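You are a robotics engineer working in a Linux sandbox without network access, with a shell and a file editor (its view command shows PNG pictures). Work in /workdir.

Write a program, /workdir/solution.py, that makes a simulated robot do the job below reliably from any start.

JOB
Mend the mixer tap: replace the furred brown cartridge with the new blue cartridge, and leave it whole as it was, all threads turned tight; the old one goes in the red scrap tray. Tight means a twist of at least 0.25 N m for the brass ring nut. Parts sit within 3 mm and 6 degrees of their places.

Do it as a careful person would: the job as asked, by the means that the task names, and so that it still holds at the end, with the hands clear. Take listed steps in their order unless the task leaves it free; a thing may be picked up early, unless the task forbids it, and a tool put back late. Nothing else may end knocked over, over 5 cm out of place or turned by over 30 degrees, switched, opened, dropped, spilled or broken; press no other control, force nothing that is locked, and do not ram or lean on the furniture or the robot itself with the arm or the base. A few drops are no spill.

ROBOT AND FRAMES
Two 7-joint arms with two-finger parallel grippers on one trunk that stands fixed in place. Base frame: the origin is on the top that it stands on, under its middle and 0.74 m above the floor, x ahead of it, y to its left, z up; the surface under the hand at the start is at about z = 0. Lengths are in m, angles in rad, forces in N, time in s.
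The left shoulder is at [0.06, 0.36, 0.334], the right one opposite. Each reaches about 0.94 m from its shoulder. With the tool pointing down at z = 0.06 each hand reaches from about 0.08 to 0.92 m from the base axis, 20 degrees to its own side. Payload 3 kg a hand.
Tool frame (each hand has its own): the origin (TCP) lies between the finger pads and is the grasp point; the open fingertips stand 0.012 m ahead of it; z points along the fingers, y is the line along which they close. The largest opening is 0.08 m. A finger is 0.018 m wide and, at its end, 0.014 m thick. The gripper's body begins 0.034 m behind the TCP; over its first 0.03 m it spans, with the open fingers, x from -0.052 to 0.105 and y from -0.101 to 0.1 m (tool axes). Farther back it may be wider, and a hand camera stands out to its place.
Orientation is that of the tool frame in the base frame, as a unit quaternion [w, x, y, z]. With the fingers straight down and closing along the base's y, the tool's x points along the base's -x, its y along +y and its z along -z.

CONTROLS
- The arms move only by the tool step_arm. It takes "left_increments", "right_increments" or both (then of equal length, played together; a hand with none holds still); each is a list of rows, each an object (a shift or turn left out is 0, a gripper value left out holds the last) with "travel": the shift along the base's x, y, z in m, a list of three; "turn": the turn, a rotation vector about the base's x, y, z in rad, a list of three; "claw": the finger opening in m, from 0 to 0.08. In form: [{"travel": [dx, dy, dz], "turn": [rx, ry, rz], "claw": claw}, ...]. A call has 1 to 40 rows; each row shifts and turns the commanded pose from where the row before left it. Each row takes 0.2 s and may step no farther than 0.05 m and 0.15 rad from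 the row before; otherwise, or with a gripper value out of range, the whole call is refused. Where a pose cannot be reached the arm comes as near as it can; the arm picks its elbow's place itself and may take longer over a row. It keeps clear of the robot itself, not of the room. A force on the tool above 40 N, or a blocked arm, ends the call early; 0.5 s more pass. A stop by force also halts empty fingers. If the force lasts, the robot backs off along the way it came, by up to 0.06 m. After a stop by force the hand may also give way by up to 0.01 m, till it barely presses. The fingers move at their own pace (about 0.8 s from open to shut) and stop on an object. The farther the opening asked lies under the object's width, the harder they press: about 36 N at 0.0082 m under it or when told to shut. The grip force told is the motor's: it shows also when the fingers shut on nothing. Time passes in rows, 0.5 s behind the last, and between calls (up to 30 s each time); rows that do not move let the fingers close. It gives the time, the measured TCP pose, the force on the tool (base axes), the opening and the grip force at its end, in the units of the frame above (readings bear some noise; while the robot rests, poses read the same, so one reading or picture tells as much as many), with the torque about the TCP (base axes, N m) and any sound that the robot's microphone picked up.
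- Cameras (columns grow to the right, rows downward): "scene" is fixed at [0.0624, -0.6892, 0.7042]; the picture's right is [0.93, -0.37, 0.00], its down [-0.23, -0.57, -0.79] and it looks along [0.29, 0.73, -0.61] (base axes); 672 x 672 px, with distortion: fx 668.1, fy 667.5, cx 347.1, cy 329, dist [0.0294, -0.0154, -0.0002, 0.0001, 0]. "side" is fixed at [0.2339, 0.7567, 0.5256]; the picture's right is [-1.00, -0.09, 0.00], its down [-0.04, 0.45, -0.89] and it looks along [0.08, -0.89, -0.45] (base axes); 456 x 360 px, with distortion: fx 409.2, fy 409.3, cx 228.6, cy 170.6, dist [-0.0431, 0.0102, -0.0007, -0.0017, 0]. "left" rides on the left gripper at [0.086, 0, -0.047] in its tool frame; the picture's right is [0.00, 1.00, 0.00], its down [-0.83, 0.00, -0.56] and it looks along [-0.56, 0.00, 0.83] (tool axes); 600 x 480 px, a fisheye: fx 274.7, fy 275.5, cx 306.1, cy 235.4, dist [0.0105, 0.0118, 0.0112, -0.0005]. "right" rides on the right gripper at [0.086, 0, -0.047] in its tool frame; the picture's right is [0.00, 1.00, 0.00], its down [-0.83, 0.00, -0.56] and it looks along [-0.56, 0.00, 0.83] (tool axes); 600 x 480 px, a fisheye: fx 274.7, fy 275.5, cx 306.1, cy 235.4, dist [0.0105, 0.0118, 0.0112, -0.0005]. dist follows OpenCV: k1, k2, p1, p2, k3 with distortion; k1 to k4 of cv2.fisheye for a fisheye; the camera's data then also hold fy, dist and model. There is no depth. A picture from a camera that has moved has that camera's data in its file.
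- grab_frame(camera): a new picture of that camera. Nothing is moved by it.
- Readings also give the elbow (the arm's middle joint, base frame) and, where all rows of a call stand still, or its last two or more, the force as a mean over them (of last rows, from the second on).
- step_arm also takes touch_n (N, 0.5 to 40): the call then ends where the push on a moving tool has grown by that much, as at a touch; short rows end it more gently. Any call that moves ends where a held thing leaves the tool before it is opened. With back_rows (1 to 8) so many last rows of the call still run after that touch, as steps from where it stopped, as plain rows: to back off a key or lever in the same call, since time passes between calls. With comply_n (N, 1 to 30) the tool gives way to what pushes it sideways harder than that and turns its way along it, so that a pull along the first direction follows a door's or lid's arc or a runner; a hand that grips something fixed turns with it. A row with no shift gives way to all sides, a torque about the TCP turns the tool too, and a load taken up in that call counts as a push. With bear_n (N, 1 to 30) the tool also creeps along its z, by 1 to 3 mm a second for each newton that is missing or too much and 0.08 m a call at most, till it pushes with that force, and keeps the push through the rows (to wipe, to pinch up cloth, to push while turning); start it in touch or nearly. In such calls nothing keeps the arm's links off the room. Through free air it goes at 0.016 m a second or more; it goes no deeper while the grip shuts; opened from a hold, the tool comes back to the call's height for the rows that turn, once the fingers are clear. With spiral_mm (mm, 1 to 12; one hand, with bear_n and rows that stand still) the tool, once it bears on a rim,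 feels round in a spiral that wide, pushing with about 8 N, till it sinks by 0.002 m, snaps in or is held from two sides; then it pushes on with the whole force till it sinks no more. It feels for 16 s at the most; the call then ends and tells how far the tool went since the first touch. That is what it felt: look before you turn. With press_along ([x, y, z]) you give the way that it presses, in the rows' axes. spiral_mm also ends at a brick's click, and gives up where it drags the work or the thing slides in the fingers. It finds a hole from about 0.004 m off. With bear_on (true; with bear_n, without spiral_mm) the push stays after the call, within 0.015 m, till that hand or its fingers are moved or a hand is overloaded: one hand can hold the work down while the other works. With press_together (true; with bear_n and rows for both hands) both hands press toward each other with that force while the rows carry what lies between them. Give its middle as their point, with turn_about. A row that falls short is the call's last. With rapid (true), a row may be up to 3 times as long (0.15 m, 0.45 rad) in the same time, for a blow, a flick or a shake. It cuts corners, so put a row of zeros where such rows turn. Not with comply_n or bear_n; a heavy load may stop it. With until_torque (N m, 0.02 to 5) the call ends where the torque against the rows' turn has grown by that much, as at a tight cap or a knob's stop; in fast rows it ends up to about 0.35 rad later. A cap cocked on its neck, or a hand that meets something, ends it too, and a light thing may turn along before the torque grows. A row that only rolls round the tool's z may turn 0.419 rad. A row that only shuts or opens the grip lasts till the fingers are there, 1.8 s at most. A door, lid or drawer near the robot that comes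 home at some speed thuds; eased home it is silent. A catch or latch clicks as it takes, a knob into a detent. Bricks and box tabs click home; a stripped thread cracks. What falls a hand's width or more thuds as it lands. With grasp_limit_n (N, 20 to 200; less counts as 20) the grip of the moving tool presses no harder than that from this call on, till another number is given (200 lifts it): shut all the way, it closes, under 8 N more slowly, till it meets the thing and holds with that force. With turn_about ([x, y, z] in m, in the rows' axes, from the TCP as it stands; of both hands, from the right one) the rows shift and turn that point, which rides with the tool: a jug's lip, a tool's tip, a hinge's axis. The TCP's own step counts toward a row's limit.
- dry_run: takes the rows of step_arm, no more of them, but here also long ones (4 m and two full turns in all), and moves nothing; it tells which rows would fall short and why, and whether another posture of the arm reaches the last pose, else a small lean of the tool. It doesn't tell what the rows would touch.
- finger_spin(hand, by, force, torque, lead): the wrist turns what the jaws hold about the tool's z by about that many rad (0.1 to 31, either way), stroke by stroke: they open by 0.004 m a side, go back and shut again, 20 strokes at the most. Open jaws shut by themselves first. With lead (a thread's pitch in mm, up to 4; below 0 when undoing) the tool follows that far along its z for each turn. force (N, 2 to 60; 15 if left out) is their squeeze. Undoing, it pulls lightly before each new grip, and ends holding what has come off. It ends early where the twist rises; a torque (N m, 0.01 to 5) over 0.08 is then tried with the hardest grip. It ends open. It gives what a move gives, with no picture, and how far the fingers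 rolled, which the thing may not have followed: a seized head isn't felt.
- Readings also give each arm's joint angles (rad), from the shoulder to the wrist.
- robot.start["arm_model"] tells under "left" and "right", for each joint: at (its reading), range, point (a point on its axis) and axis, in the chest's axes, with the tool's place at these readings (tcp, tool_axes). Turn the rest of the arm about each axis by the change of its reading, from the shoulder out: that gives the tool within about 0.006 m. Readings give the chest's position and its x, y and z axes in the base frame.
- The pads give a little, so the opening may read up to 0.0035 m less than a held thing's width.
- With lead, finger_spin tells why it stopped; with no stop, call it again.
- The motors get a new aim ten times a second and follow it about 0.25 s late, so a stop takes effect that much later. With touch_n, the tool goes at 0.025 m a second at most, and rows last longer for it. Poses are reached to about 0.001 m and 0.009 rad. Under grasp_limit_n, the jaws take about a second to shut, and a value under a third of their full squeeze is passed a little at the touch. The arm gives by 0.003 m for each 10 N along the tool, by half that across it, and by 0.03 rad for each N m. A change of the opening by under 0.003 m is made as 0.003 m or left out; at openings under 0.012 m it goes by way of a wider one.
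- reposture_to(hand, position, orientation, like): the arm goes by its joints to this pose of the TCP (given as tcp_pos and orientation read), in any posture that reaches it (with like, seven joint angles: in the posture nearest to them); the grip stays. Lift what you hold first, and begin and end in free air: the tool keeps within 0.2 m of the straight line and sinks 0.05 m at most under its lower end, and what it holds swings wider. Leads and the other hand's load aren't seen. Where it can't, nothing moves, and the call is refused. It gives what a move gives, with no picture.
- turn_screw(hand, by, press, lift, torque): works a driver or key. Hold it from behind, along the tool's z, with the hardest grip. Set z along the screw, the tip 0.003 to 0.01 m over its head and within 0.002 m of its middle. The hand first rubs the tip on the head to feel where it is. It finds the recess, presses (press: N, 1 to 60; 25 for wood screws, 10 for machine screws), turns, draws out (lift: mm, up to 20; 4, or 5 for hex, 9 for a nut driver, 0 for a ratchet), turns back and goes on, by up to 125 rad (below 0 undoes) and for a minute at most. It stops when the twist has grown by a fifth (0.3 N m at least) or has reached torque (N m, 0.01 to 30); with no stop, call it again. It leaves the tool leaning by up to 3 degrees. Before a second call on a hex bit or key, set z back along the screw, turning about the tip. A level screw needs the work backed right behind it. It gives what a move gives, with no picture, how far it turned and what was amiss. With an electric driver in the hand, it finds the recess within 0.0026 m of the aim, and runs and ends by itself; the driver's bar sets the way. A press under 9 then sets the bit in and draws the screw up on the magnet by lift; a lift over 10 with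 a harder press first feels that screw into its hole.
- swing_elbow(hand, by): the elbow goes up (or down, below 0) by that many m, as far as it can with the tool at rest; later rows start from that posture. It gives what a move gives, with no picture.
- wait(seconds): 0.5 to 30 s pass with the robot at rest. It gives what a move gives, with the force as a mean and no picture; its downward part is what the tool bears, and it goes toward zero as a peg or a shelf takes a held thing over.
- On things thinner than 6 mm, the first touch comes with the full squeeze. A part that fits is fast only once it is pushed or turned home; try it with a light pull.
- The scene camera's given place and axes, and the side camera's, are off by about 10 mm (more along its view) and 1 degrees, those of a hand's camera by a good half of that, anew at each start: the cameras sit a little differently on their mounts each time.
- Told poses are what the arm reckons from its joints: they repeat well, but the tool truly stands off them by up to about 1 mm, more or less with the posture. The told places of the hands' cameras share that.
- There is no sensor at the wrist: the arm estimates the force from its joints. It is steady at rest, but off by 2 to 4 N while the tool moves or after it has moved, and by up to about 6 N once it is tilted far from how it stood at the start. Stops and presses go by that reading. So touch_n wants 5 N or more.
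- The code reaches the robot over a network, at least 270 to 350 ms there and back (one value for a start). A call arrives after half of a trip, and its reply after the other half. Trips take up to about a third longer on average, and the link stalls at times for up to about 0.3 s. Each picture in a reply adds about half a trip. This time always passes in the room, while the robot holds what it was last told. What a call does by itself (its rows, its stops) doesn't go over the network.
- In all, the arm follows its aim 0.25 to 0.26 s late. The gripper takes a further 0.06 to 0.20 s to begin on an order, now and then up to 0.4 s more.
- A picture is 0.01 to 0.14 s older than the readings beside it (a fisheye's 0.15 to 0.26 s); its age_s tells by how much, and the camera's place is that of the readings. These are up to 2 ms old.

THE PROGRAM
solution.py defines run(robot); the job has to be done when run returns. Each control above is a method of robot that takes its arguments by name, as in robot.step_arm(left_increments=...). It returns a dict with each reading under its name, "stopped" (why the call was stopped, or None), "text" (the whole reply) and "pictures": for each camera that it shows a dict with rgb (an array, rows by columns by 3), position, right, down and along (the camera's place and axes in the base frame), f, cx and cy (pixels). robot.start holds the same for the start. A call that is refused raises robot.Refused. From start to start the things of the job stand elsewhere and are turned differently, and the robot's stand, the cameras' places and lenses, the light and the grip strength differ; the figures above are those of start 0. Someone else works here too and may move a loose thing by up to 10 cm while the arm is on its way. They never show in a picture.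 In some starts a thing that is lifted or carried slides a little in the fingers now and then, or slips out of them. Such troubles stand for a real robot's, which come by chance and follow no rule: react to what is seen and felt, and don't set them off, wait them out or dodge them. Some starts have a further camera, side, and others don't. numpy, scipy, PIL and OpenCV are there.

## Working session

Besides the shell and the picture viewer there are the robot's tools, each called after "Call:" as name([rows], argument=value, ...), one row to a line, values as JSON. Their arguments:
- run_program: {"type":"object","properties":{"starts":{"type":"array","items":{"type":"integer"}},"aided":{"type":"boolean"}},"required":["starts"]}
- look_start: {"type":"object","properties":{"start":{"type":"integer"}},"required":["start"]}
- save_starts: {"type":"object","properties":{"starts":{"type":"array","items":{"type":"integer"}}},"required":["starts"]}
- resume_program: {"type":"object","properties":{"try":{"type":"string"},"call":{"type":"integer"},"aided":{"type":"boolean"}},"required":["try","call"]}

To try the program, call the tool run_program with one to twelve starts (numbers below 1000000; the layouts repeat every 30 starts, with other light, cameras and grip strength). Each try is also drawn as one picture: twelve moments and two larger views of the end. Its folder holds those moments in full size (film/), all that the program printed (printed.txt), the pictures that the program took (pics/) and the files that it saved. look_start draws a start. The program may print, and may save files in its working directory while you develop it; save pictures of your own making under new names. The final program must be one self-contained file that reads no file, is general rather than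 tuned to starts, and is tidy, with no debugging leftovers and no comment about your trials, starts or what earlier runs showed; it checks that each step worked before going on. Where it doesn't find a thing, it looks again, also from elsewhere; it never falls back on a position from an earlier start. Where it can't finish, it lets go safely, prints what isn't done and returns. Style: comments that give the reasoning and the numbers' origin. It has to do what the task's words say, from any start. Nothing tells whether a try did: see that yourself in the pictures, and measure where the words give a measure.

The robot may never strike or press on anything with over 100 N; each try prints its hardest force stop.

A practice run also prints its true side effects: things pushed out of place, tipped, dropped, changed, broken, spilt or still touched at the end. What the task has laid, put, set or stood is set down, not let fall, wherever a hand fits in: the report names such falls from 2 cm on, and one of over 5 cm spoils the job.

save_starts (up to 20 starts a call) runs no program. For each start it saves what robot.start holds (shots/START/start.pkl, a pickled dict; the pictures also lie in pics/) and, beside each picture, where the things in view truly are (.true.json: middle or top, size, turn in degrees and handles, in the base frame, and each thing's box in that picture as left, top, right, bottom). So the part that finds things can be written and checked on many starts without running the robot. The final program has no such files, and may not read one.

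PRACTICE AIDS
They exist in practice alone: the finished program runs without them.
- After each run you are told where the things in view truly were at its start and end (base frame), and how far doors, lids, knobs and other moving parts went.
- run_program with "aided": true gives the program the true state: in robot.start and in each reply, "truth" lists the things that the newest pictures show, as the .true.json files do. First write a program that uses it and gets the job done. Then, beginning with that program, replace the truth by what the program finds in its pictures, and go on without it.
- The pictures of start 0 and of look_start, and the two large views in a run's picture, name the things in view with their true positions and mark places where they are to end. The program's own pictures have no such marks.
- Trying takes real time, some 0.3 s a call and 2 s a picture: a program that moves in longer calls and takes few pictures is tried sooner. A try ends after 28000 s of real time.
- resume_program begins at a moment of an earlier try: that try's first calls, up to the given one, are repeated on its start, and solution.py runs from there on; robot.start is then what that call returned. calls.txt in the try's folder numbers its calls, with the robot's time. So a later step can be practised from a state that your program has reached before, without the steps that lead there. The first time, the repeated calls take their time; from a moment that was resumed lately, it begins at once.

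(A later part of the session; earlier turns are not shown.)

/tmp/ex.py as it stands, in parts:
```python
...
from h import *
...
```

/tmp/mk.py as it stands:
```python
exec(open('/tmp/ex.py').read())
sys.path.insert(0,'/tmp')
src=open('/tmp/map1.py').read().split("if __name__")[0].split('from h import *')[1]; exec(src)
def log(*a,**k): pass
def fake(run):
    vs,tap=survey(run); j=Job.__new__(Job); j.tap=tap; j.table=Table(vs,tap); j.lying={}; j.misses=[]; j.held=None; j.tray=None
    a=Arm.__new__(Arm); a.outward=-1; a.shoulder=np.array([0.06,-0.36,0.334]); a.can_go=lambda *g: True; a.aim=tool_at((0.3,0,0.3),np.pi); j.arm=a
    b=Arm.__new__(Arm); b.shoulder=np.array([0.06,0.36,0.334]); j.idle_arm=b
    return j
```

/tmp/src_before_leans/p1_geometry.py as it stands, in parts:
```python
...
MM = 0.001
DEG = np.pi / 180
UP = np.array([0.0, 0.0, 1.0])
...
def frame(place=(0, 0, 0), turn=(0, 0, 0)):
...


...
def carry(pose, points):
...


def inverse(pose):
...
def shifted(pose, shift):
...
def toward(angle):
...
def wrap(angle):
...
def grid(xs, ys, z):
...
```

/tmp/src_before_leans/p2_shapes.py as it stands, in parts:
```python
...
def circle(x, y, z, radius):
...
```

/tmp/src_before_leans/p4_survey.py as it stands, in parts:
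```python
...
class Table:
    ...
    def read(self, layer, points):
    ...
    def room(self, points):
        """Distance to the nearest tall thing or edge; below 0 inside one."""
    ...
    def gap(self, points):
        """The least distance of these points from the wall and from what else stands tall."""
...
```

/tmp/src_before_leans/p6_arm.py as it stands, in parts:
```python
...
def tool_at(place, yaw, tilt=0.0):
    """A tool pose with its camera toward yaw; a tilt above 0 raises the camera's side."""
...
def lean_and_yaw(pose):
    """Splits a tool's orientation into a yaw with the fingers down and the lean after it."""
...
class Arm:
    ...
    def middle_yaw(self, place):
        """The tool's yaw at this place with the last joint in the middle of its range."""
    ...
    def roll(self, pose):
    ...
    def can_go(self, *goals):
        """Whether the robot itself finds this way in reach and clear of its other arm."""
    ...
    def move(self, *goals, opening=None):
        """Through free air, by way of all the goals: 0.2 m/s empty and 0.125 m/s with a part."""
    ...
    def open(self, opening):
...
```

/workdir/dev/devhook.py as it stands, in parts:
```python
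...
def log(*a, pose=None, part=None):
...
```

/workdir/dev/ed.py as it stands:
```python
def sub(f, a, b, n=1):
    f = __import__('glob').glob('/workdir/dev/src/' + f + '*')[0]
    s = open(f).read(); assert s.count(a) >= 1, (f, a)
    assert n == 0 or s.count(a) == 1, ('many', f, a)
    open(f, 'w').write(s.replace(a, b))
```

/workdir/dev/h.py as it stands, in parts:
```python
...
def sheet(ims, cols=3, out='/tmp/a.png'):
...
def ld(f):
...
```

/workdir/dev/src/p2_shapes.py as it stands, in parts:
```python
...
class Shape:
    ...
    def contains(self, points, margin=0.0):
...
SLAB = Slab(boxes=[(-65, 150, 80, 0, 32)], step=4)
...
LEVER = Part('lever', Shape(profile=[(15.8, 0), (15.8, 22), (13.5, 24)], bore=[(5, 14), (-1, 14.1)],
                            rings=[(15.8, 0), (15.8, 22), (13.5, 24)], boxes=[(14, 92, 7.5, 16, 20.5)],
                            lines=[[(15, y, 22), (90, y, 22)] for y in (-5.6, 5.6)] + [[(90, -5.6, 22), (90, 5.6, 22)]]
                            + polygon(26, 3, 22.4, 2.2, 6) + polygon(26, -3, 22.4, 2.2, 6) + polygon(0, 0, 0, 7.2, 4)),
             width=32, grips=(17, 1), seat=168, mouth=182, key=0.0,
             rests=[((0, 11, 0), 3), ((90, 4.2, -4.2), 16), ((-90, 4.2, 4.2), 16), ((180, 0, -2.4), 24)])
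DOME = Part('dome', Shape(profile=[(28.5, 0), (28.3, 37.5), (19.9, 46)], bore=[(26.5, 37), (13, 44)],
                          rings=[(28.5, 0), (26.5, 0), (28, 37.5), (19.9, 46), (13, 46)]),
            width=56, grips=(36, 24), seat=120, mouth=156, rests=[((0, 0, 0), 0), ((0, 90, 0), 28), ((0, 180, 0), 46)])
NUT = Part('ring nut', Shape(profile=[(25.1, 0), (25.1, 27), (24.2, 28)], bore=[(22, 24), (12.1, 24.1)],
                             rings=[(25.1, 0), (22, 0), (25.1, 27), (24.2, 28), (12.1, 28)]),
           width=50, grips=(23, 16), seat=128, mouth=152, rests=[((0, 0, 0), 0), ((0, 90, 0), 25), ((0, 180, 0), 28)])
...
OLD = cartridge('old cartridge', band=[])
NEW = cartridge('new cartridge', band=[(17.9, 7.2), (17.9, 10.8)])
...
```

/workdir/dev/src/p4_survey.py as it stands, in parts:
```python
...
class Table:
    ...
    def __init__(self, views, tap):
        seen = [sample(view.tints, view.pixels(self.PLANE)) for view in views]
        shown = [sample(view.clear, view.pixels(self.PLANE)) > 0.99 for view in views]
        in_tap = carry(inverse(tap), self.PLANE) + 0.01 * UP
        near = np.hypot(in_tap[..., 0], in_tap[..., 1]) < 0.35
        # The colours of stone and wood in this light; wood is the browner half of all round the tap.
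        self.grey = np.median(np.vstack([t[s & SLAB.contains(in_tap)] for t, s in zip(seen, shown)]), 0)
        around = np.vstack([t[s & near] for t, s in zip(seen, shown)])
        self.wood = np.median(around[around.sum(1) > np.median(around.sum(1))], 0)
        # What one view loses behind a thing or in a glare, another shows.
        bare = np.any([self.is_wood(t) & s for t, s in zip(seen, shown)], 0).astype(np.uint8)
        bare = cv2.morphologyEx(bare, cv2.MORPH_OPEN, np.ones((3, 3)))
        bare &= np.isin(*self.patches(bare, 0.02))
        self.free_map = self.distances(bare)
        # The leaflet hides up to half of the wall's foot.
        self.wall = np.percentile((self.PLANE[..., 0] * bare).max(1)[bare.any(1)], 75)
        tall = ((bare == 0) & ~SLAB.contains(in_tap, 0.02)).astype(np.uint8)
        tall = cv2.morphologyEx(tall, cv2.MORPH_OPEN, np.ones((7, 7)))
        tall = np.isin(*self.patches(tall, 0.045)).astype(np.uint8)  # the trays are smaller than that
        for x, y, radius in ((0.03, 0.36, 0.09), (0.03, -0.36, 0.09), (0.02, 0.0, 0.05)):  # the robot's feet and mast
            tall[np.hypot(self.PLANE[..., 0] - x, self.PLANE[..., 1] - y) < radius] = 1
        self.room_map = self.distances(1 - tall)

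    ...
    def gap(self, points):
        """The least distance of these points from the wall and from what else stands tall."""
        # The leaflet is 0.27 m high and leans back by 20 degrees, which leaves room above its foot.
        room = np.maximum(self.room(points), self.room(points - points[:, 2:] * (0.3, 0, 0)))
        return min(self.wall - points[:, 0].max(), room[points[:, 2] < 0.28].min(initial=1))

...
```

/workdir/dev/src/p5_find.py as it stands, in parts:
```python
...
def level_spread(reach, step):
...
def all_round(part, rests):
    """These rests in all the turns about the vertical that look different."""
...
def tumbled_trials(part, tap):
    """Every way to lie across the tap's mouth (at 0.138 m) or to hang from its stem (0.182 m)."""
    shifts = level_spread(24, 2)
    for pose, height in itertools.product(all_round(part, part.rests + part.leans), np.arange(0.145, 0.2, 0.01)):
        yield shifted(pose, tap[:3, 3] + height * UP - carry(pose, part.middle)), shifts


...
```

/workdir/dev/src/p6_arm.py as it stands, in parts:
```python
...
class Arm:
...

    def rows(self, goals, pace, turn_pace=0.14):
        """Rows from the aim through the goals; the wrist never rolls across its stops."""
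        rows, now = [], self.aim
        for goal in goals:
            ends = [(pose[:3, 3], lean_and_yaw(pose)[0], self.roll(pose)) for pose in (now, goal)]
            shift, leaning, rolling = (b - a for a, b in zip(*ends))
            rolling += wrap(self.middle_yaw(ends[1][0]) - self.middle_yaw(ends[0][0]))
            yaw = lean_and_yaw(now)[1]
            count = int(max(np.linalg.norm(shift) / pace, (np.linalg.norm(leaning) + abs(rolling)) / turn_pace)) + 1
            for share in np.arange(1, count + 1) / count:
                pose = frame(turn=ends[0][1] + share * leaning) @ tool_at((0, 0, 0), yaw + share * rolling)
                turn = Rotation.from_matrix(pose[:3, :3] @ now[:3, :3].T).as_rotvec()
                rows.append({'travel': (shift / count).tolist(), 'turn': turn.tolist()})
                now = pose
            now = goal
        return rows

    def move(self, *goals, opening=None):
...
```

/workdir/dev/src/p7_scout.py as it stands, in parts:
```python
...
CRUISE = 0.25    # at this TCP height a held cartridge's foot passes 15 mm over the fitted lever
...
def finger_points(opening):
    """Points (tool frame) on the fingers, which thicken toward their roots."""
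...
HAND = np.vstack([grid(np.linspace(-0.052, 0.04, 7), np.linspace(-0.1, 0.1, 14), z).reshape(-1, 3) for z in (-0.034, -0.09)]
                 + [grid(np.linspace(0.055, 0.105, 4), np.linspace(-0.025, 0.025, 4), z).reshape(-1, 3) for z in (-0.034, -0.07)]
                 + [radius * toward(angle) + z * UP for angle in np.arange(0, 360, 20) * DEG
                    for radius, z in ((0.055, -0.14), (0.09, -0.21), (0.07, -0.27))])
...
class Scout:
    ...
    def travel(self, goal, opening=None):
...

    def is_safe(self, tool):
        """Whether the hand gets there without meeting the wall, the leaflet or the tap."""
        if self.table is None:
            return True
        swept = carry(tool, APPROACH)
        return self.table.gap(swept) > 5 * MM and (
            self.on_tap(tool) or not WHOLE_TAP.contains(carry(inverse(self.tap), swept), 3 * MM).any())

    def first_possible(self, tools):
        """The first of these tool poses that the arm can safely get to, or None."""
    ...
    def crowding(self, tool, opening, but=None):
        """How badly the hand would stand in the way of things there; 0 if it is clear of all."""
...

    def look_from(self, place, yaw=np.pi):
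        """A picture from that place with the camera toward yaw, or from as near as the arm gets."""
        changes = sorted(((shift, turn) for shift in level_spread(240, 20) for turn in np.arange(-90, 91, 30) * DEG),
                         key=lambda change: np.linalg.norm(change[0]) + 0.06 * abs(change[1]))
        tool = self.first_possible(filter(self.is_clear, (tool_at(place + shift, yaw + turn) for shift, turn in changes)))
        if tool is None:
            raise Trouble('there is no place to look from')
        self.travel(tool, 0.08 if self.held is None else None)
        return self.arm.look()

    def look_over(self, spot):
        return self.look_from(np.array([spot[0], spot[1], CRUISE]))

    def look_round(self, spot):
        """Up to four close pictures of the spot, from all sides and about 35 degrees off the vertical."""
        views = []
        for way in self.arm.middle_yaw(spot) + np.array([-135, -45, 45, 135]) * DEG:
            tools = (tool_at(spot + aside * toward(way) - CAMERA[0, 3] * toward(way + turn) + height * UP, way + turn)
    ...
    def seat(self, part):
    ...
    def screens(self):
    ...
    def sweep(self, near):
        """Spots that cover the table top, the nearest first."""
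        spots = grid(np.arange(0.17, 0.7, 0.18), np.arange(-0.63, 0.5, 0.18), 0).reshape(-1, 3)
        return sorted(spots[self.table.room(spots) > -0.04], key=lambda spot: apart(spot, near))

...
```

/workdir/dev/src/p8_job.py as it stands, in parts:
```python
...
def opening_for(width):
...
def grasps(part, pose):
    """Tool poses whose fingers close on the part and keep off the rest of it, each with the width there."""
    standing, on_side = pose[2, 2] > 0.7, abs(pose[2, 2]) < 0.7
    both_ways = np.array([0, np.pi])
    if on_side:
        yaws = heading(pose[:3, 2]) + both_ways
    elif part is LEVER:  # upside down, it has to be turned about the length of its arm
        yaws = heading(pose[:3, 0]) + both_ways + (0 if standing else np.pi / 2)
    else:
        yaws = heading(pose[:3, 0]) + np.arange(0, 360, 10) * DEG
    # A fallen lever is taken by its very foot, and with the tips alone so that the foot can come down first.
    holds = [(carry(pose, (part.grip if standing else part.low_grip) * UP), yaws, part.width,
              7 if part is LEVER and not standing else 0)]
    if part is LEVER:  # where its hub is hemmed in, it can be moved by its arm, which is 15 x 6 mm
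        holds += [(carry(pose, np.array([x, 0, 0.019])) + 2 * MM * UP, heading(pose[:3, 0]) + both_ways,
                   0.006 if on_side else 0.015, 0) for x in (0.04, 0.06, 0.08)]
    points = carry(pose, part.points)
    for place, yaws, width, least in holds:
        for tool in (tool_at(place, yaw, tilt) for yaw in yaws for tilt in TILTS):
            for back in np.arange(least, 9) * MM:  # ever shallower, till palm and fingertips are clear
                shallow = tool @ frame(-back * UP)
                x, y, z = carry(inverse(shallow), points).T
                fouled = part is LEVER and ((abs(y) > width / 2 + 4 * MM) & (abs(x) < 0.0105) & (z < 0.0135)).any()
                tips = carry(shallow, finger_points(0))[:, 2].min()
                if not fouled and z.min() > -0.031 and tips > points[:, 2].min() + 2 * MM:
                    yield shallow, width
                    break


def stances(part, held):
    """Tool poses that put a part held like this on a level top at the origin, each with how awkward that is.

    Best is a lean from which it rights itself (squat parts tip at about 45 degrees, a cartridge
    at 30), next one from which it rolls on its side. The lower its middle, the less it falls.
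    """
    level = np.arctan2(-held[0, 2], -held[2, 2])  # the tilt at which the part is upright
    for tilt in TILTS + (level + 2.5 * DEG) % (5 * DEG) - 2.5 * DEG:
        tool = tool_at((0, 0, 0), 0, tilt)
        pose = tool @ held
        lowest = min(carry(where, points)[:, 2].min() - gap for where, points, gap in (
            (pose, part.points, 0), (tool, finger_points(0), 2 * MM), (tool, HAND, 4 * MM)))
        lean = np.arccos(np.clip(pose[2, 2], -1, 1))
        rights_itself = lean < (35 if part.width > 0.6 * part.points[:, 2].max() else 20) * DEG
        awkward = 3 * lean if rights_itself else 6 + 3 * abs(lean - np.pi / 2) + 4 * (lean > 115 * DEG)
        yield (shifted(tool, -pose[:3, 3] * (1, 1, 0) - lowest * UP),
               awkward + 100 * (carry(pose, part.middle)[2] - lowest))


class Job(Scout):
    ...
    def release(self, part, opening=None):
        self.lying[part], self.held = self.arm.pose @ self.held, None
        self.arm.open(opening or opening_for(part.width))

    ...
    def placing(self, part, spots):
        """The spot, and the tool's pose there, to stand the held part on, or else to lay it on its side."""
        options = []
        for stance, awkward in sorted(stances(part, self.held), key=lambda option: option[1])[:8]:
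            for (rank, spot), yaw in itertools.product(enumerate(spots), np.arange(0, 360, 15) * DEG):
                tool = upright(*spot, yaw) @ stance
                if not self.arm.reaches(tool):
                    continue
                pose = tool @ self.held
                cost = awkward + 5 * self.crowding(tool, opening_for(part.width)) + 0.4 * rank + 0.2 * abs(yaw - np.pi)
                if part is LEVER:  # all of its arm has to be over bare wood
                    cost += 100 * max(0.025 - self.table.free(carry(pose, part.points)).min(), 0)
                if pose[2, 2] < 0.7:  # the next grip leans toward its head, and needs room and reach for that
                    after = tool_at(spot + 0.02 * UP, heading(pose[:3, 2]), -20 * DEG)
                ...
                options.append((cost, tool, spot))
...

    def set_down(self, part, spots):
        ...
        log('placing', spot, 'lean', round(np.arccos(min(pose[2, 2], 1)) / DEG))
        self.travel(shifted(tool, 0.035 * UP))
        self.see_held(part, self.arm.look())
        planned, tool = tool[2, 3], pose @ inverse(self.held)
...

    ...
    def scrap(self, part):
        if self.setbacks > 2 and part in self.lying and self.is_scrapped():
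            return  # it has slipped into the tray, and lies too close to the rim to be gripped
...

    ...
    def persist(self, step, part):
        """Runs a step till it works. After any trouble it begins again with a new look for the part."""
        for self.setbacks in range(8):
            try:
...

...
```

```bash
cd /workdir/runs; for s in 65 74 75; do echo "=== $s"; n=$(grep -n -m1 TROUBLE 032_start$s/log.txt | cut -d: -f1); sed -n "$((n-7)),$((n+3))p" 032_start$s/log.txt | cut -c1-260; grep "^#" 032_start$s/log.txt | sed -n '/TROUBLE/,$p' | grep -v candidates | head -16 | cut -c1-160; done
```

```text
=== 65
@ 021_pull_off-hover_over_tap_oldcartridge
[269.4] r p=[0.2859 0.0887 0.1858] yaw=42.9 lean=[ 14.9 -16.2] F=[ 0.6 -0.2 -1.5] Tz=-0.13 w=0.0556 g=0 j7=-2.06 
[270.5] r p=[0.2858 0.0888 0.1867] yaw=42.9 lean=[ 14.9 -16.2] F=[ 0.5  0.7 -1.2] Tz=-0.18 w=0.0556 g=0 j7=-2.07 
[273.2] r p=[0.295  0.0976 0.1544] yaw=43.0 lean=[ 14.9 -16.2] F=[ 0.   0.8 -0.3] Tz=-0.20 w=0.0556 g=0 j7=-1.83 
[275.0] r p=[0.2951 0.0974 0.1543] yaw=43.0 lean=[ 14.9 -16.2] F=[0.1 0.7 0. ] Tz=-0.19 w=0.0338 g=33 j7=-1.83 
[277.5] r p=[0.2956 0.0974 0.1843] yaw=42.9 lean=[ 15.  -16.1] F=[ 2.1 -0.1 -0.1] Tz=-0.26 w=0.0338 g=33 j7=-2.02 
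[279.5] r p=[0.2956 0.0977 0.2499] yaw=43.0 lean=[ 15.  -16.3] F=[ 1.2  0.3 -1.3] Tz=-0.08 w=0.0000 g=26 j7=-2.14 stopped in row 3 (right hand): the held thing left the tool; the commanded pose is now the measured one
# TROUBLE the part slipped out of the fingers
[281.1] r p=[0.2957 0.0977 0.2497] yaw=43.0 lean=[ 14.9 -16.2] F=[ 1.3  0.6 -0.6] Tz=-0.08 w=0.0000 g=25 j7=-2.15 
[288.3] r p=[0.3544 0.0575 0.2503] yaw=179.7 lean=[0. 0.] F=[ 1.1 -0.1  1.4] Tz=-0.13 w=0.0800 g=0 j7=0.97 
@ 022_search-look_over_oldcartridge
# TROUBLE the part slipped out of the fingers
# odd 0.07 0.1 at [0.297 0.098 0.137] tilt 133 ERR [ -59.7 -139.1  119.1] dyaw -96.8 truetilt 90
# examine old cartridge 4 0.07 at [0.293 0.101 0.139] tilt 12 ERR [ -63.2 -136.1  120. ] dyaw 48.3 truetilt 90
# examine old cartridge 4 0.3 at [0.358 0.235 0.018] tilt 90 ERR [ 1.9 -1.1  0.2] dyaw -91.7 truetilt 90
# TROUBLE the old cartridge is out of reach
# examine old cartridge 4 0.32 at [0.358 0.236 0.018] tilt 90 ERR [ 2.  -1.   0.4] dyaw 94.8 truetilt 90
# TROUBLE the old cartridge is out of reach
# see old cartridge 0.17 at [0.356 0.236 0.018] tilt 90 ERR [ 0.1 -1.   0.4] dyaw 99.0 truetilt 90
# examine old cartridge 4 0.34 at [0.358 0.235 0.019] tilt 90 ERR [ 2.2 -1.1  0.9] dyaw 90.1 truetilt 90
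# TROUBLE the old cartridge is out of reach
# see old cartridge 0.14 at [0.359 0.235 0.019] tilt 90 ERR [ 3.1 -2.   0.9] dyaw 97.6 truetilt 90
# examine old cartridge 4 0.32 at [0.358 0.236 0.018] tilt 90 ERR [ 2.1 -1.   0.4] dyaw 92.7 truetilt 90
# TROUBLE the old cartridge is out of reach
# see old cartridge 0.16 at [0.355 0.236 0.018] tilt 90 ERR [-0.6 -0.5  0.4] dyaw 95.4 truetilt 90
# examine old cartridge 4 0.31 at [0.358 0.236 0.018] tilt 90 ERR [ 2.1 -0.7  0.5] dyaw 90.3 truetilt 90
# TROUBLE the old cartridge is out of reach
=== 74
[285.1] r p=[0.2343 0.1099 0.1868] yaw=50.3 lean=[ 17.  -13.9] F=[0.4 0.3 1.4] Tz=-0.01 w=0.0555 g=0 j7=-2.76 
[286.1] r p=[0.2343 0.1099 0.1868] yaw=50.3 lean=[ 17.  -13.9] F=[0.4 0.4 1.5] Tz=-0.01 w=0.0555 g=0 j7=-2.76 
[287.2] r p=[0.2333 0.1092 0.1867] yaw=49.6 lean=[ 16.8 -14.2] F=[0.7 0.2 1.5] Tz=0.02 w=0.0555 g=0 j7=-2.75 
[289.9] r p=[0.2418 0.1188 0.1541] yaw=49.7 lean=[ 16.8 -14.2] F=[0.6 1.4 0.3] Tz=-0.08 w=0.0555 g=0 j7=-2.88 
[291.8] r p=[0.2418 0.1189 0.1541] yaw=49.7 lean=[ 16.8 -14.2] F=[0.8 1.1 0.1] Tz=-0.05 w=0.0338 g=32 j7=-2.88 
[294.3] r p=[0.2415 0.1192 0.1837] yaw=49.7 lean=[ 16.8 -14.2] F=[1.  0.8 0.3] Tz=-0.01 w=0.0338 g=31 j7=-2.77 
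[296.3] r p=[0.242  0.119  0.2492] yaw=49.9 lean=[ 16.7 -14.3] F=[ 0.4  0.7 -0.1] Tz=-0.06 w=0.0239 g=0 j7=-2.87 stopped in row 3 (right hand): the held thing left the tool; the commanded pose is now the measured one
# TROUBLE the hand met something on its way
[297.8] r p=[0.242  0.1192 0.2502] yaw=49.9 lean=[ 16.7 -14.3] F=[0.4 0.6 0.2] Tz=-0.11 w=0.0000 g=23 j7=-2.87 
# TROUBLE the part slipped out of the fingers
[299.3] r p=[0.242  0.1191 0.2501] yaw=49.9 lean=[ 16.7 -14.3] F=[0.5 0.5 0.2] Tz=-0.10 w=0.0000 g=24 j7=-2.87 
# TROUBLE the hand met something on its way
# TROUBLE the part slipped out of the fingers
# odd 0.04 0.12 at [0.247 0.117 0.134] tilt 132 ERR [223.5  26.2 118.6] dyaw -91.8 truetilt 90
# examine old cartridge 4 0.04 at [0.243 0.119 0.137] tilt 11 ERR [220.   28.1 120.5] dyaw 118.5 truetilt 90
# odd 0.02 0.06 at [0.267 0.034 0.056] tilt 127 ERR [244.1 -56.9  40.6] dyaw 16.4 truetilt 90
# examine old cartridge 4 0.02 at [ 0.264 -0.002  0.051] tilt 89 ERR [241.  -93.3  35.4] dyaw -78.3 truetilt 90
# odd 0.03 0.09 at [0.252 0.165 0.046] tilt 131 ERR [229.4  73.7  30.5] dyaw 76.1 truetilt 90
# examine old cartridge 2 0.03 at [0.262 0.162 0.05 ] tilt 88 ERR [238.2  70.9  33.9] dyaw -148.0 truetilt 90
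# odd 0.03 0.06 at [0.333 0.289 0.015] tilt 113 ERR [310.2 198.   -0.9] dyaw -179.3 truetilt 90
# examine old cartridge 4 0.03 at [0.335 0.273 0.015] tilt 91 ERR [311.5 181.8  -1.2] dyaw -10.6 truetilt 90
# odd 0.08 0.1 at [0.271 0.295 0.02 ] tilt 127 ERR [247.7 203.3   4.1] dyaw 73.0 truetilt 90
# examine old cartridge 2 0.08 at [0.264 0.314 0.011] tilt 91 ERR [241.2 222.2  -5.1] dyaw 23.1 truetilt 90
# odd 0.05 0.05 at [ 0.445 -0.169  0.014] tilt 116 ERR [ 422.8 -259.8   -1.5] dyaw 147.6 truetilt 90
# examine old cartridge 4 0.05 at [ 0.45  -0.177  0.013] tilt 88 ERR [ 426.7 -267.1   -2.5] dyaw 138.0 truetilt 90
# odd 0.06 0.06 at [ 0.457 -0.307  0.011] tilt 130
# examine old cartridge 4 0.06 at [ 0.441 -0.314  0.017] tilt 94
=== 75
# placing [ 0.45 -0.46  0.  ] lean 0
[141.2] r p=[ 0.3494 -0.0656  0.2507] yaw=177.3 lean=[-0. -0.] F=[-0.3  0.5  0. ] Tz=-0.21 w=0.0561 g=39 j7=0.63 
[147.0] r p=[ 0.4499 -0.4599  0.0717] yaw=179.8 lean=[0. 0.] F=[ 0.   0.  -1.3] Tz=0.11 w=0.0561 g=39 j7=-0.26 
@ 017_park-set_down_dome
# held dome 0.29 at [ 0.45  -0.461  0.059] tilt 2 ERR [ 1.2 -1.6  0.8]  truetilt 0
[148.7] r p=[ 0.4493 -0.4585  0.0608] yaw=-179.7 lean=[-0.7 -1.1] F=[ 0.7 -0.8  1.1] Tz=0.10 w=0.0561 g=0 j7=-0.24 
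[149.5] r p=[ 0.4492 -0.4587  0.0598] yaw=-179.7 lean=[-0.7 -1. ] F=[ 0.8 -0.3  0.6] Tz=0.07 w=0.0000 g=28 j7=-0.24 stopped in row 1 (right hand): the held thing left the tool; the commanded pose is now the measured one
# TROUBLE the part slipped out of the fingers
[152.3] r p=[ 0.4482 -0.459   0.1001] yaw=-179.7 lean=[-0.7 -1.1] F=[1.5 1.6 0. ] Tz=-0.15 w=0.0000 g=30 j7=-0.24 
[154.4] r p=[ 0.448  -0.4591  0.2501] yaw=-179.7 lean=[-0.7 -1.3] F=[ 0.1 -0.5  0.6] Tz=-0.04 w=0.0000 g=30 j7=-0.23 
[155.6] r p=[ 0.4492 -0.4598  0.2499] yaw=179.8 lean=[ 0.1 -0. ] F=[-0.9  0.1  0.4] Tz=-0.04 w=0.0800 g=0 j7=-0.24 
# TROUBLE the part slipped out of the fingers
# examine dome 4 0.36 at [ 0.452 -0.457  0.024] tilt 0 ERR [-0.7 -0.1  0.8]  truetilt 0
# cheapest 0.02 tilt 0
# grasp 0.056 skew 0
# see dome 0.37 at [ 0.454 -0.458  0.024] tilt 0 ERR [ 0.5 -0.6  0.8]  truetilt 0
# cheapest 2.38 tilt 0
# placing [ 0.45 -0.46  0.  ] lean 1
# TROUBLE the part slipped out of the fingers
# odd 0.08 0.07 at [ 0.348 -0.392  0.036] tilt 78 ERR [-57.9 282.5   7.7]  truetilt 89
# examine dome 4 0.08 at [ 0.342 -0.377  0.027] tilt 90 ERR [-63.9 297.2  -1.5]  truetilt 89
# odd 0.02 0.03 at [ 0.467 -0.323  0.035] tilt 146 ERR [ 60.9 350.7   7.2]  truetilt 89
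# examine dome 4 0.02 at [ 0.44  -0.354  0.026] tilt 88 ERR [ 34.3 320.2  -2.1]  truetilt 89
# odd 0.24 0.22 at [ 0.406 -0.677  0.022] tilt 132 ERR [ 0.3 -3.2 -5.7]  truetilt 89
# examine dome 1 0.24 at [ 0.402 -0.684  0.032] tilt 81 ERR [ -4.  -10.1   3.8]  truetilt 89
# TROUBLE the dome is out of reach
# examine dome 1 0.33 at [ 0.402 -0.683  0.03 ] tilt 84 ERR [-3.9 -8.6  2.5]  truetilt 89
```

```bash
cd /workdir/dev; cat > /tmp/m3.py <<'EOF'
exec(open('/tmp/mk.py').read())
ims=[]
for run,p in (('032_start65',(0.356,0.237)),('032_start74',(0.023,0.091)),('032_start75',(0.406,-0.674))):
    j=fake(run); T=j.table
    im=np.zeros(T.room_map.shape+(3,),np.uint8); im[T.room_map>0]=(120,120,120); im[T.free_map>0]=(60,140,200)
    im=cv2.resize(im,None,fx=2,fy=2,interpolation=cv2.INTER_NEAREST)
    q=((np.array(p)-T.PLANE[0,0,:2])/T.CELL*2).astype(int); cv2.circle(im,tuple(q),5,(0,0,255),-1)
    ims.append(np.ascontiguousarray(im[::-1]))
    f=sorted(glob.glob('/workdir/runs/%s/film/*'%run)); print(f[-3:])
    e=cv2.imread([x for x in f if 'png' in x or 'jpg' in x][-1]); ims.append(cv2.resize(e,(640,int(640*e.shape[0]/e.shape[1]))))
M=np.zeros((640*2,380*3+640,3),np.uint8)
W=np.zeros((640,0,3),np.uint8)
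top=np.hstack(ims[0::2]); bot=np.hstack([cv2.resize(i,(540,int(540*i.shape[0]/i.shape[1]))) for i in ims[1::2]])
M=np.zeros((top.shape[0]+bot.shape[0],max(top.shape[1],bot.shape[1]),3),np.uint8); M[:top.shape[0],:top.shape[1]]=top; M[top.shape[0]:,:bot.shape[1]]=bot
cv2.imwrite('/tmp/a.png',M)
EOF
python /tmp/m3.py
```

```text
['/workdir/runs/032_start65/film/09_458s.png', '/workdir/runs/032_start65/film/10_574s.png', '/workdir/runs/032_start65/film/11_699s.png']
['/workdir/runs/032_start74/film/09_556s.png', '/workdir/runs/032_start74/film/10_771s.png', '/workdir/runs/032_start74/film/11_858s.png']
['/workdir/runs/032_start75/film/09_292s.png', '/workdir/runs/032_start75/film/10_371s.png', '/workdir/runs/032_start75/film/11_414s.png']
```

View /tmp/a.png

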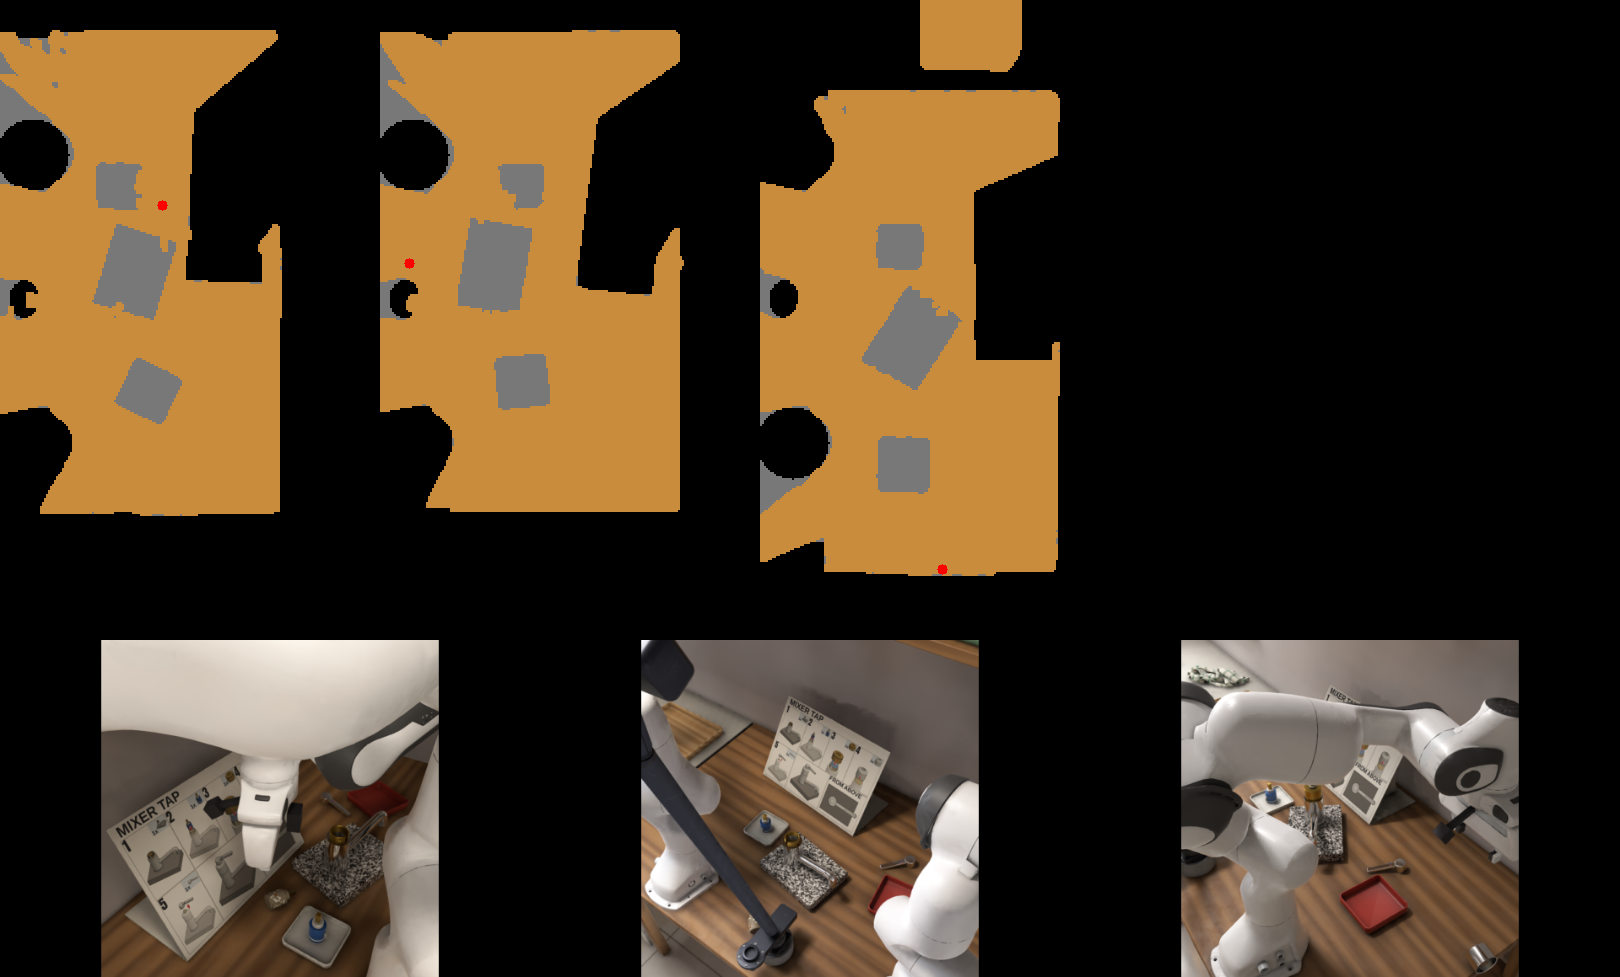

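```bash
cd /workdir/dev; python - <<'EOF'
from h import *
ims=[]
for r in ['028_start%d'%s for s in (60,62,63,64,66,68,69,70,71,77)]+['032_start%d'%s for s in (72,73,75,78,91)]:
    v=ld(r+'/000'); im=np.clip(v.rgb*min(2.5,110/v.rgb.mean()),0,255).astype(np.uint8)[:,:,::-1]; im=cv2.resize(im,None,fx=0.55,fy=0.55,interpolation=cv2.INTER_AREA); cv2.putText(im,v.name,(3,14),0,0.5,(0,255,255),1); ims.append(im)
sheet(ims,5)
EOF
cd ../runs; grep -h -B1 "no longer where" 02[1-8]*/log.txt 032*/log.txt | grep see | cut -c1-120 | head -20; grep "^#" 032_start90/log.txt | grep -v "candidates\|cheapest" | sed -n '/TROUBLE/,$p' | cut -c1-130 | head -40
```

```text
# see ring nut 0.06 at [ 0.5   -0.101  0.014] tilt 1 ERR [-0.2 70.7 -0.1]  truetilt 0
# see ring nut 0.02 at [ 0.479 -0.276  0.014] tilt 0 ERR [56.9 53.6  0. ]  truetilt 0
# see lever 0.26 at [ 0.291 -0.248  0.009] tilt 98 ERR [ -54.3 -264.3 -172.5] dyaw 47.8 truetilt 0
# see lever 0.28 at [ 0.29  -0.246  0.01 ] tilt 98 ERR [ -54.8 -262.4 -171.1] dyaw 47.6 truetilt 0
# see lever 0.11 at [ 0.281 -0.235  0.01 ] tilt 98 ERR [ -63.9 -251.  -171.1] dyaw 41.5 truetilt 0
# see lever 0.22 at [ 0.274 -0.228  0.011] tilt 99 ERR [ -70.9 -244.3 -169.9] dyaw 38.7 truetilt 0
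# see lever 0.12 at [ 0.281 -0.233  0.01 ] tilt 98 ERR [ -63.8 -249.  -171.2] dyaw 38.5 truetilt 0
# see ring nut 0.01 at [ 0.526 -0.081  0.013] tilt 179 ERR [83.   0.2 -1. ]  truetilt 180
# see ring nut -0.01 at [ 0.468 -0.263  0.014] tilt 0 ERR [-45.4 -20.6   0. ]  truetilt 0
# see ring nut 0.01 at [ 0.442 -0.375  0.014] tilt 0 ERR [-55.1  -6.1   0. ]  truetilt 1
# TROUBLE the part slipped out of the fingers
# examine ring nut 2 0.48 at [ 0.547 -0.417  0.013] tilt 179 ERR [-0.   0.2 -0.6]  truetilt 180
# grasp 0.05 skew 161
# see ring nut 0.46 at [ 0.547 -0.418  0.013] tilt 179 ERR [ 0.1 -0.6 -0.6]  truetilt 180
# placing [ 0.49 -0.28  0.  ] lean 106
# TROUBLE the part slipped out of the fingers
# examine ring nut 1 0.51 at [ 0.525 -0.456  0.014] tilt 1 ERR [ 0.1  0.9 -0. ]  truetilt 0
# grasp 0.05 skew 1
# see ring nut 0.47 at [ 0.525 -0.456  0.014] tilt 1 ERR [ 0.4  1.3 -0. ]  truetilt 0
# placing [ 0.49 -0.28  0.  ] lean 1
# held ring nut 0.37 at [ 0.49  -0.279  0.049] tilt 1 ERR [ 0.5  0.6 -0.7]  truetilt 1
# see ring nut 0.49 at [ 0.489 -0.28   0.014] tilt 0 ERR [ 0.5 -0.4  0. ]  truetilt 0
# placing [ 0.274  -0.2676  0.004 ] lean 1
# held old cartridge 0.43 at [ 0.275 -0.269  0.07 ] tilt 1 ERR [0.1 0.7 0.5] dyaw -0.7 truetilt 1
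# see old cartridge 0.41 at [ 0.275 -0.269  0.039] tilt 0 ERR [-0.6 -0.4 -0. ] dyaw -1.6 truetilt 0
# see old cartridge 0.41 at [ 0.275 -0.269  0.039] tilt 0 ERR [-1.1 -0.5 -0. ] dyaw -5.8 truetilt 0
# see new cartridge 0.34 at [0.247 0.224 0.04 ] tilt 0 ERR [ 0.6 -0.7  0.4] dyaw -0.6 truetilt 0
# grasp 0.034 skew 0
# see new cartridge 0.41 at [0.247 0.225 0.04 ] tilt 0 ERR [0.9 0.4 0.4] dyaw -0.6 truetilt 0
# held new cartridge 0.44 at [0.274 0.021 0.23 ] tilt 1 ERR [ 0.5 -0.8 -0.5] dyaw -0.3 truetilt 0
# held new cartridge 0.44 at [0.274 0.021 0.18 ] tilt 0 ERR [ 0.8 -0.5  0.1] dyaw -0.1 truetilt 0
# foot new cartridge -4.579039728833112e-05
# seat new cartridge -0.0005 0.3 at [0.274 0.021 0.147] tilt 0 ERR [-0.4 -0.5 -0.5] dyaw -0.0 truetilt 0
# see ring nut 0.45 at [ 0.488 -0.28   0.014] tilt 0 ERR [-0.5 -0.4  0. ]  truetilt 0
# grasp 0.05 skew 0
# see ring nut 0.48 at [ 0.489 -0.28   0.014] tilt 0 ERR [ 0.2 -0.3  0. ]  truetilt 0
# TROUBLE the part slipped out of the fingers
# examine ring nut 4 0.41 at [ 0.46  -0.279  0.025] tilt 90 ERR [-0.2 -0.2  0.3]  truetilt 90
# grasp 0.05 skew 70
# see ring nut 0.49 at [ 0.46  -0.279  0.025] tilt 90 ERR [0.1 0.  0.3]  truetilt 90
# placing [ 0.49 -0.28  0.  ] lean 19
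# TROUBLE the part slipped out of the fingers
# examine ring nut 3 0.43 at [ 0.49  -0.392  0.013] tilt 179 ERR [ 0.1  0.2 -1.2]  truetilt 180
# grasp 0.05 skew 159
# see ring nut 0.46 at [ 0.49  -0.39   0.013] tilt 179 ERR [ 0.5  1.6 -1.2]  truetilt 180
# placing [ 0.48 -0.41  0.  ] lean 114
# held ring nut 0.16 at [ 0.486 -0.417  0.06 ] tilt 116 ERR [-1.4  2.8 -5.8]  truetilt 114
# see ring nut 0.07 at [ 0.491 -0.434  0.023] tilt 114 ERR [-12.4  14.8   8.6]  truetilt 180
# examine ring nut 4 0.45 at [ 0.503 -0.449  0.014] tilt 180 ERR [-0.4  0.5 -0.5]  truetilt 180
# grasp 0.05 skew 160
```

View /tmp/a.png

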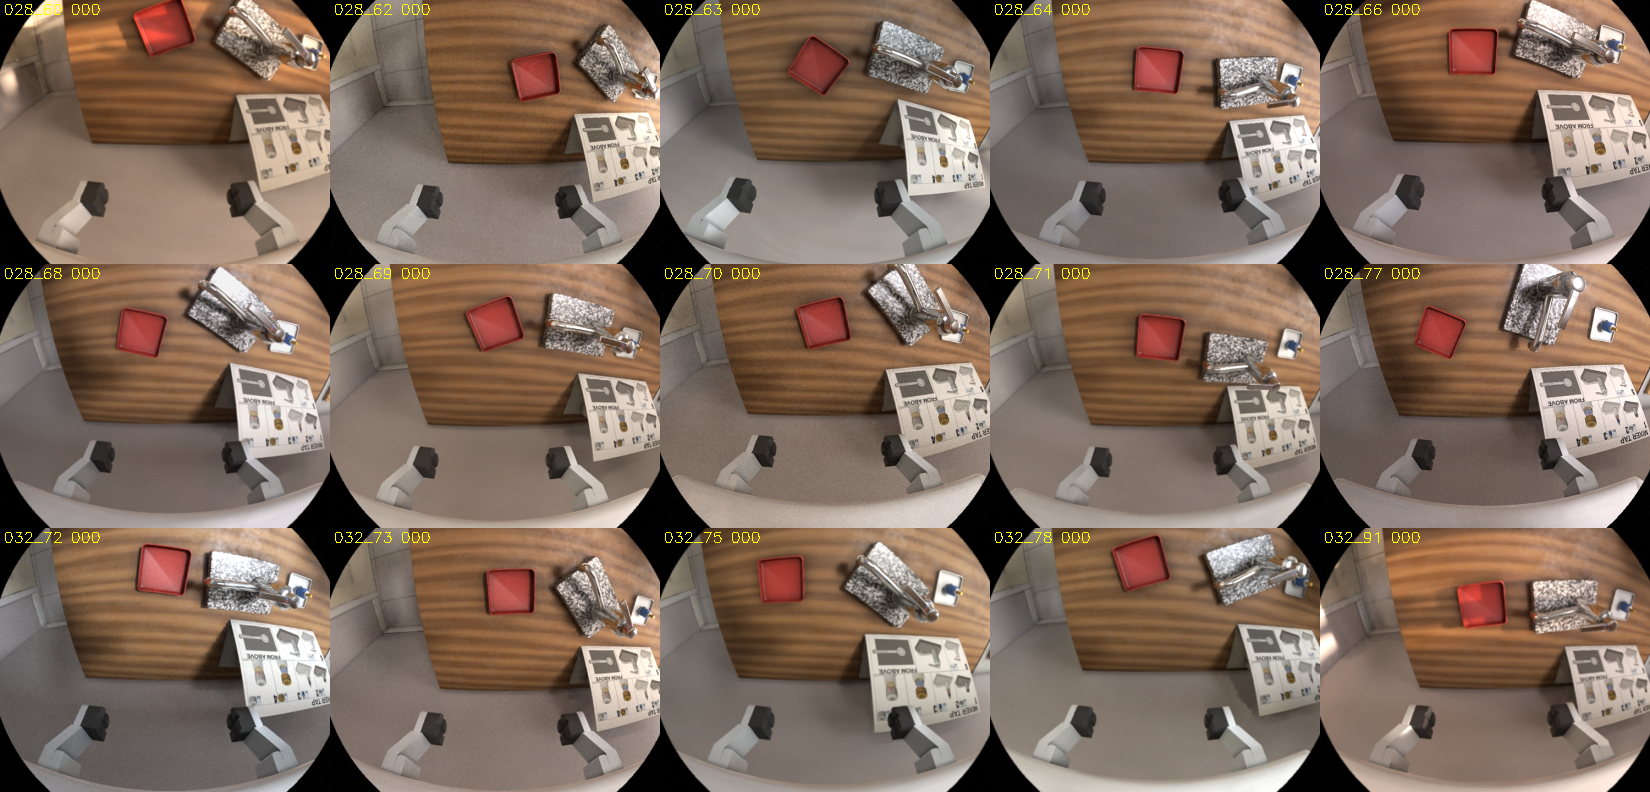

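```bash
cd /workdir/dev; cp -r src /tmp/src_before_low; python - <<'EOF'
from ed import sub
# --- arm: way()
sub('p6', '''    def rows(self, goals, pace, turn_pace=0.14):
        """Rows from the aim through the goals; the wrist never rolls across its stops."""
        rows, now = [], self.aim
        for goal in goals:
            ends = [(pose[:3, 3], lean_and_yaw(pose)[0], self.roll(pose)) for pose in (now, goal)]
            shift, leaning, rolling = (b - a for a, b in zip(*ends))
            rolling += wrap(self.middle_yaw(ends[1][0]) - self.middle_yaw(ends[0][0]))
            yaw = lean_and_yaw(now)[1]
            count = int(max(np.linalg.norm(shift) / pace, (np.linalg.norm(leaning) + abs(rolling)) / turn_pace)) + 1
            for share in np.arange(1, count + 1) / count:
                pose = frame(turn=ends[0][1] + share * leaning) @ tool_at((0, 0, 0), yaw + share * rolling)
                turn = Rotation.from_matrix(pose[:3, :3] @ now[:3, :3].T).as_rotvec()
                rows.append({'travel': (shift / count).tolist(), 'turn': turn.tolist()})
                now = pose
            now = goal
        return rows
''', '''    def way(self, start, goal, pace, turn_pace):
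        """Poses on the straight way after the start, up to the goal. The wrist never rolls across its stops."""
        place, (lean, yaw) = start[:3, 3], lean_and_yaw(start)
        shift, leaning = goal[:3, 3] - place, lean_and_yaw(goal)[0] - lean
        rolling = self.roll(goal) - self.roll(start) + wrap(self.middle_yaw(goal[:3, 3]) - self.middle_yaw(place))
        count = int(max(np.linalg.norm(shift) / pace, (np.linalg.norm(leaning) + abs(rolling)) / turn_pace)) + 1
        return [frame(place + share * shift, lean + share * leaning) @ tool_at((0, 0, 0), yaw + share * rolling)
                for share in np.arange(1, count + 1) / count]

    def rows(self, goals, pace, turn_pace=0.14):
        """The rows of step_arm that lead from the aim through the goals."""
        poses = [self.aim]
        for goal in goals:
            poses += self.way(poses[-1], goal, pace, turn_pace)
        return [{'travel': (b - a)[:3, 3].tolist(), 'turn': Rotation.from_matrix(b[:3, :3] @ a[:3, :3].T).as_rotvec().tolist()}
                for a, b in zip(poses, poses[1:])]
''')
# --- table: right edge
sub('p4', '''        tall = ((bare == 0) & ~SLAB''', '''        self.right_edge = np.median((self.PLANE[..., 1] * bare).min(0)[bare.any(0)])
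        tall = ((bare == 0) & ~SLAB''')
sub('p4', '''        return min(self.wall - points[:, 0].max(), room[points[:, 2] < 0.28].min(initial=1))''',
'''        counted = (points[:, 2] < 0.28) & (points[:, 1] > self.right_edge + 0.1)  # the hand may overhang that edge
        return min(self.wall - points[:, 0].max(), room[counted].min(initial=1))''')
sub('p5', '''    shifts = level_spread(24, 2)
    for pose, height in itertools.product(all_round(part, part.rests + part.leans), np.arange(0.145, 0.2, 0.01)):''',
'''    shifts = level_spread(24, 2)
    poses = [] if part is LEVER else all_round(part, part.rests + part.leans)  # the lever can't balance there
    for pose, height in itertools.product(poses, np.arange(0.145, 0.2, 0.01)):''')
# --- scout
sub('p7', '''    def is_safe(self, tool):''', '''    def carry_low(self, part, goal):
        """Takes the held part to the goal no higher than need be, so that it can't fall far if it slips."""
        poses = {other: self.seat(other) for other in (LEVER, DOME, NUT, OLD, NEW)} | self.lying
        things = [(other.shape, pose) for other, pose in poses.items() if other is not part] + self.screens()
        body = np.vstack([HAND, finger_points(self.arm.holding), carry(self.held, part.points)])
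        for height in np.arange(max(self.arm.aim[2, 3], goal[2, 3]), CRUISE, 5 * MM):
            start, end = (shifted(pose, (height - pose[2, 3]) * UP) for pose in (self.arm.aim, goal))
            swept = np.vstack([carry(pose, body) for pose in self.arm.way(start, end, 0.012, 0.1)])
            # 5 cm clears the trays, and a dome that has been moved; 12 mm allow for a slide in the fingers.
            if swept[:, 2].min() > 0.05 and self.table.gap(swept) > 0.012 and not any(
                    shape.contains(carry(inverse(pose), swept), 0.012).any() for shape, pose in things):
                if not self.arm.can_go(start, end, goal):
                    break
                log('low', round(height, 3))
                self.arm.move(start)
                return self.arm.move(end, goal)
        self.travel(goal)

    def is_safe(self, tool):''')
sub('p7', '''    def look_from(self, place, yaw=np.pi):
        """A picture from that place with the camera toward yaw, or from as near as the arm gets."""
        changes = sorted(((shift, turn) for shift in level_spread(240, 20) for turn in np.arange(-90, 91, 30) * DEG),
                         key=lambda change: np.linalg.norm(change[0]) + 0.06 * abs(change[1]))
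        tool = self.first_possible(filter(self.is_clear, (tool_at(place + shift, yaw + turn) for shift, turn in changes)))
''', '''    def look_from(self, place, yaw=np.pi, rather=()):
        """A picture from that place with the camera toward yaw, or from as near as the arm gets.

        rather: tool poses to be tried before all that.
        """
        changes = sorted(((shift, turn) for shift in level_spread(240, 20) for turn in np.arange(-90, 91, 30) * DEG),
                         key=lambda change: np.linalg.norm(change[0]) + 0.06 * abs(change[1]))
        tools = itertools.chain(rather, (tool_at(place + shift, yaw + turn) for shift, turn in changes))
        tool = self.first_possible(filter(self.is_clear, tools))
''')
sub('p7', '''    def look_over(self, spot):
        return self.look_from(np.array([spot[0], spot[1], CRUISE]))
''', '''    def look_over(self, spot):
        """A picture from above the spot, or else from beside it, with the camera turned to it."""
        place = np.array([spot[0], spot[1], CRUISE])
        ways = sorted(np.arange(0, 360, 30) * DEG, key=lambda way: abs(way - np.pi))
        return self.look_from(place, rather=(tool_at(place + aside * toward(way), way)
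                                             for aside in (0, 0.05, 0.1, 0.15) for way in ways))
''')
sub('p7', "spots = grid(np.arange(0.17, 0.7, 0.18), np.arange(-0.63, 0.5, 0.18), 0).reshape(-1, 3)", "spots = grid(np.arange(0.07, 0.7, 0.18), np.arange(-0.63, 0.5, 0.18), 0).reshape(-1, 3)")
# --- job
sub('p8', '''                   0.006 if on_side else 0.015, 0) for x in (0.04, 0.06, 0.08)]
''', '''                   0.006 if on_side else 0.015, 0) for x in (0.04, 0.06, 0.08)]
    elif on_side:  # one that has rolled against something can be moved by its two ends; a hollow one by their rims
        length = part.points[:, 2].max()
        rim = part.width / 2 - 4 * MM if len(part.shape.bore) else 0.0
        holds.append((carry(pose, length / 2 * UP) + rim * UP, yaws + np.pi / 2, length, 0))
''')
sub('p8', "self.arm.open(opening or opening_for(part.width))", "self.arm.open(opening or opening_for(self.arm.holding))")
sub('p8', "self.crowding(tool, opening_for(part.width)) + 0.4 * rank", "self.crowding(tool, opening_for(self.arm.holding)) + 0.4 * rank")
sub('p8', "4 * (lean > 115 * DEG)", "4 * (lean > 109 * DEG)")
sub('p8', '''    at 30), next one from which it rolls on its side. The lower its middle, the less it falls.''', '''    at 30), next one from which it rolls on its side (past 110 degrees it drops on its head).
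    The lower its middle, the less it falls.''')
sub('p8', "        self.travel(shifted(tool, 0.035 * UP))\n", "        self.carry_low(part, shifted(tool, 0.035 * UP))\n")
sub('p8', "if self.setbacks > 2 and part in self.lying", "if self.setbacks > 6 and part in self.lying")
sub('p8', "for self.setbacks in range(8):", "for self.setbacks in range(10):")
EOF
python --version; grep -n "release(" src/p8_job.py
```

```text
Python 3.13.15
92:    def release(self, part, opening=None):
220:        self.release(part)
275:            self.release(part)
284:        self.release(NUT, NUT.width + 0.012)
311:        self.release(NUT)
415:        self.release(NUT)
440:        self.release(part)
492:            self.release(part)
```

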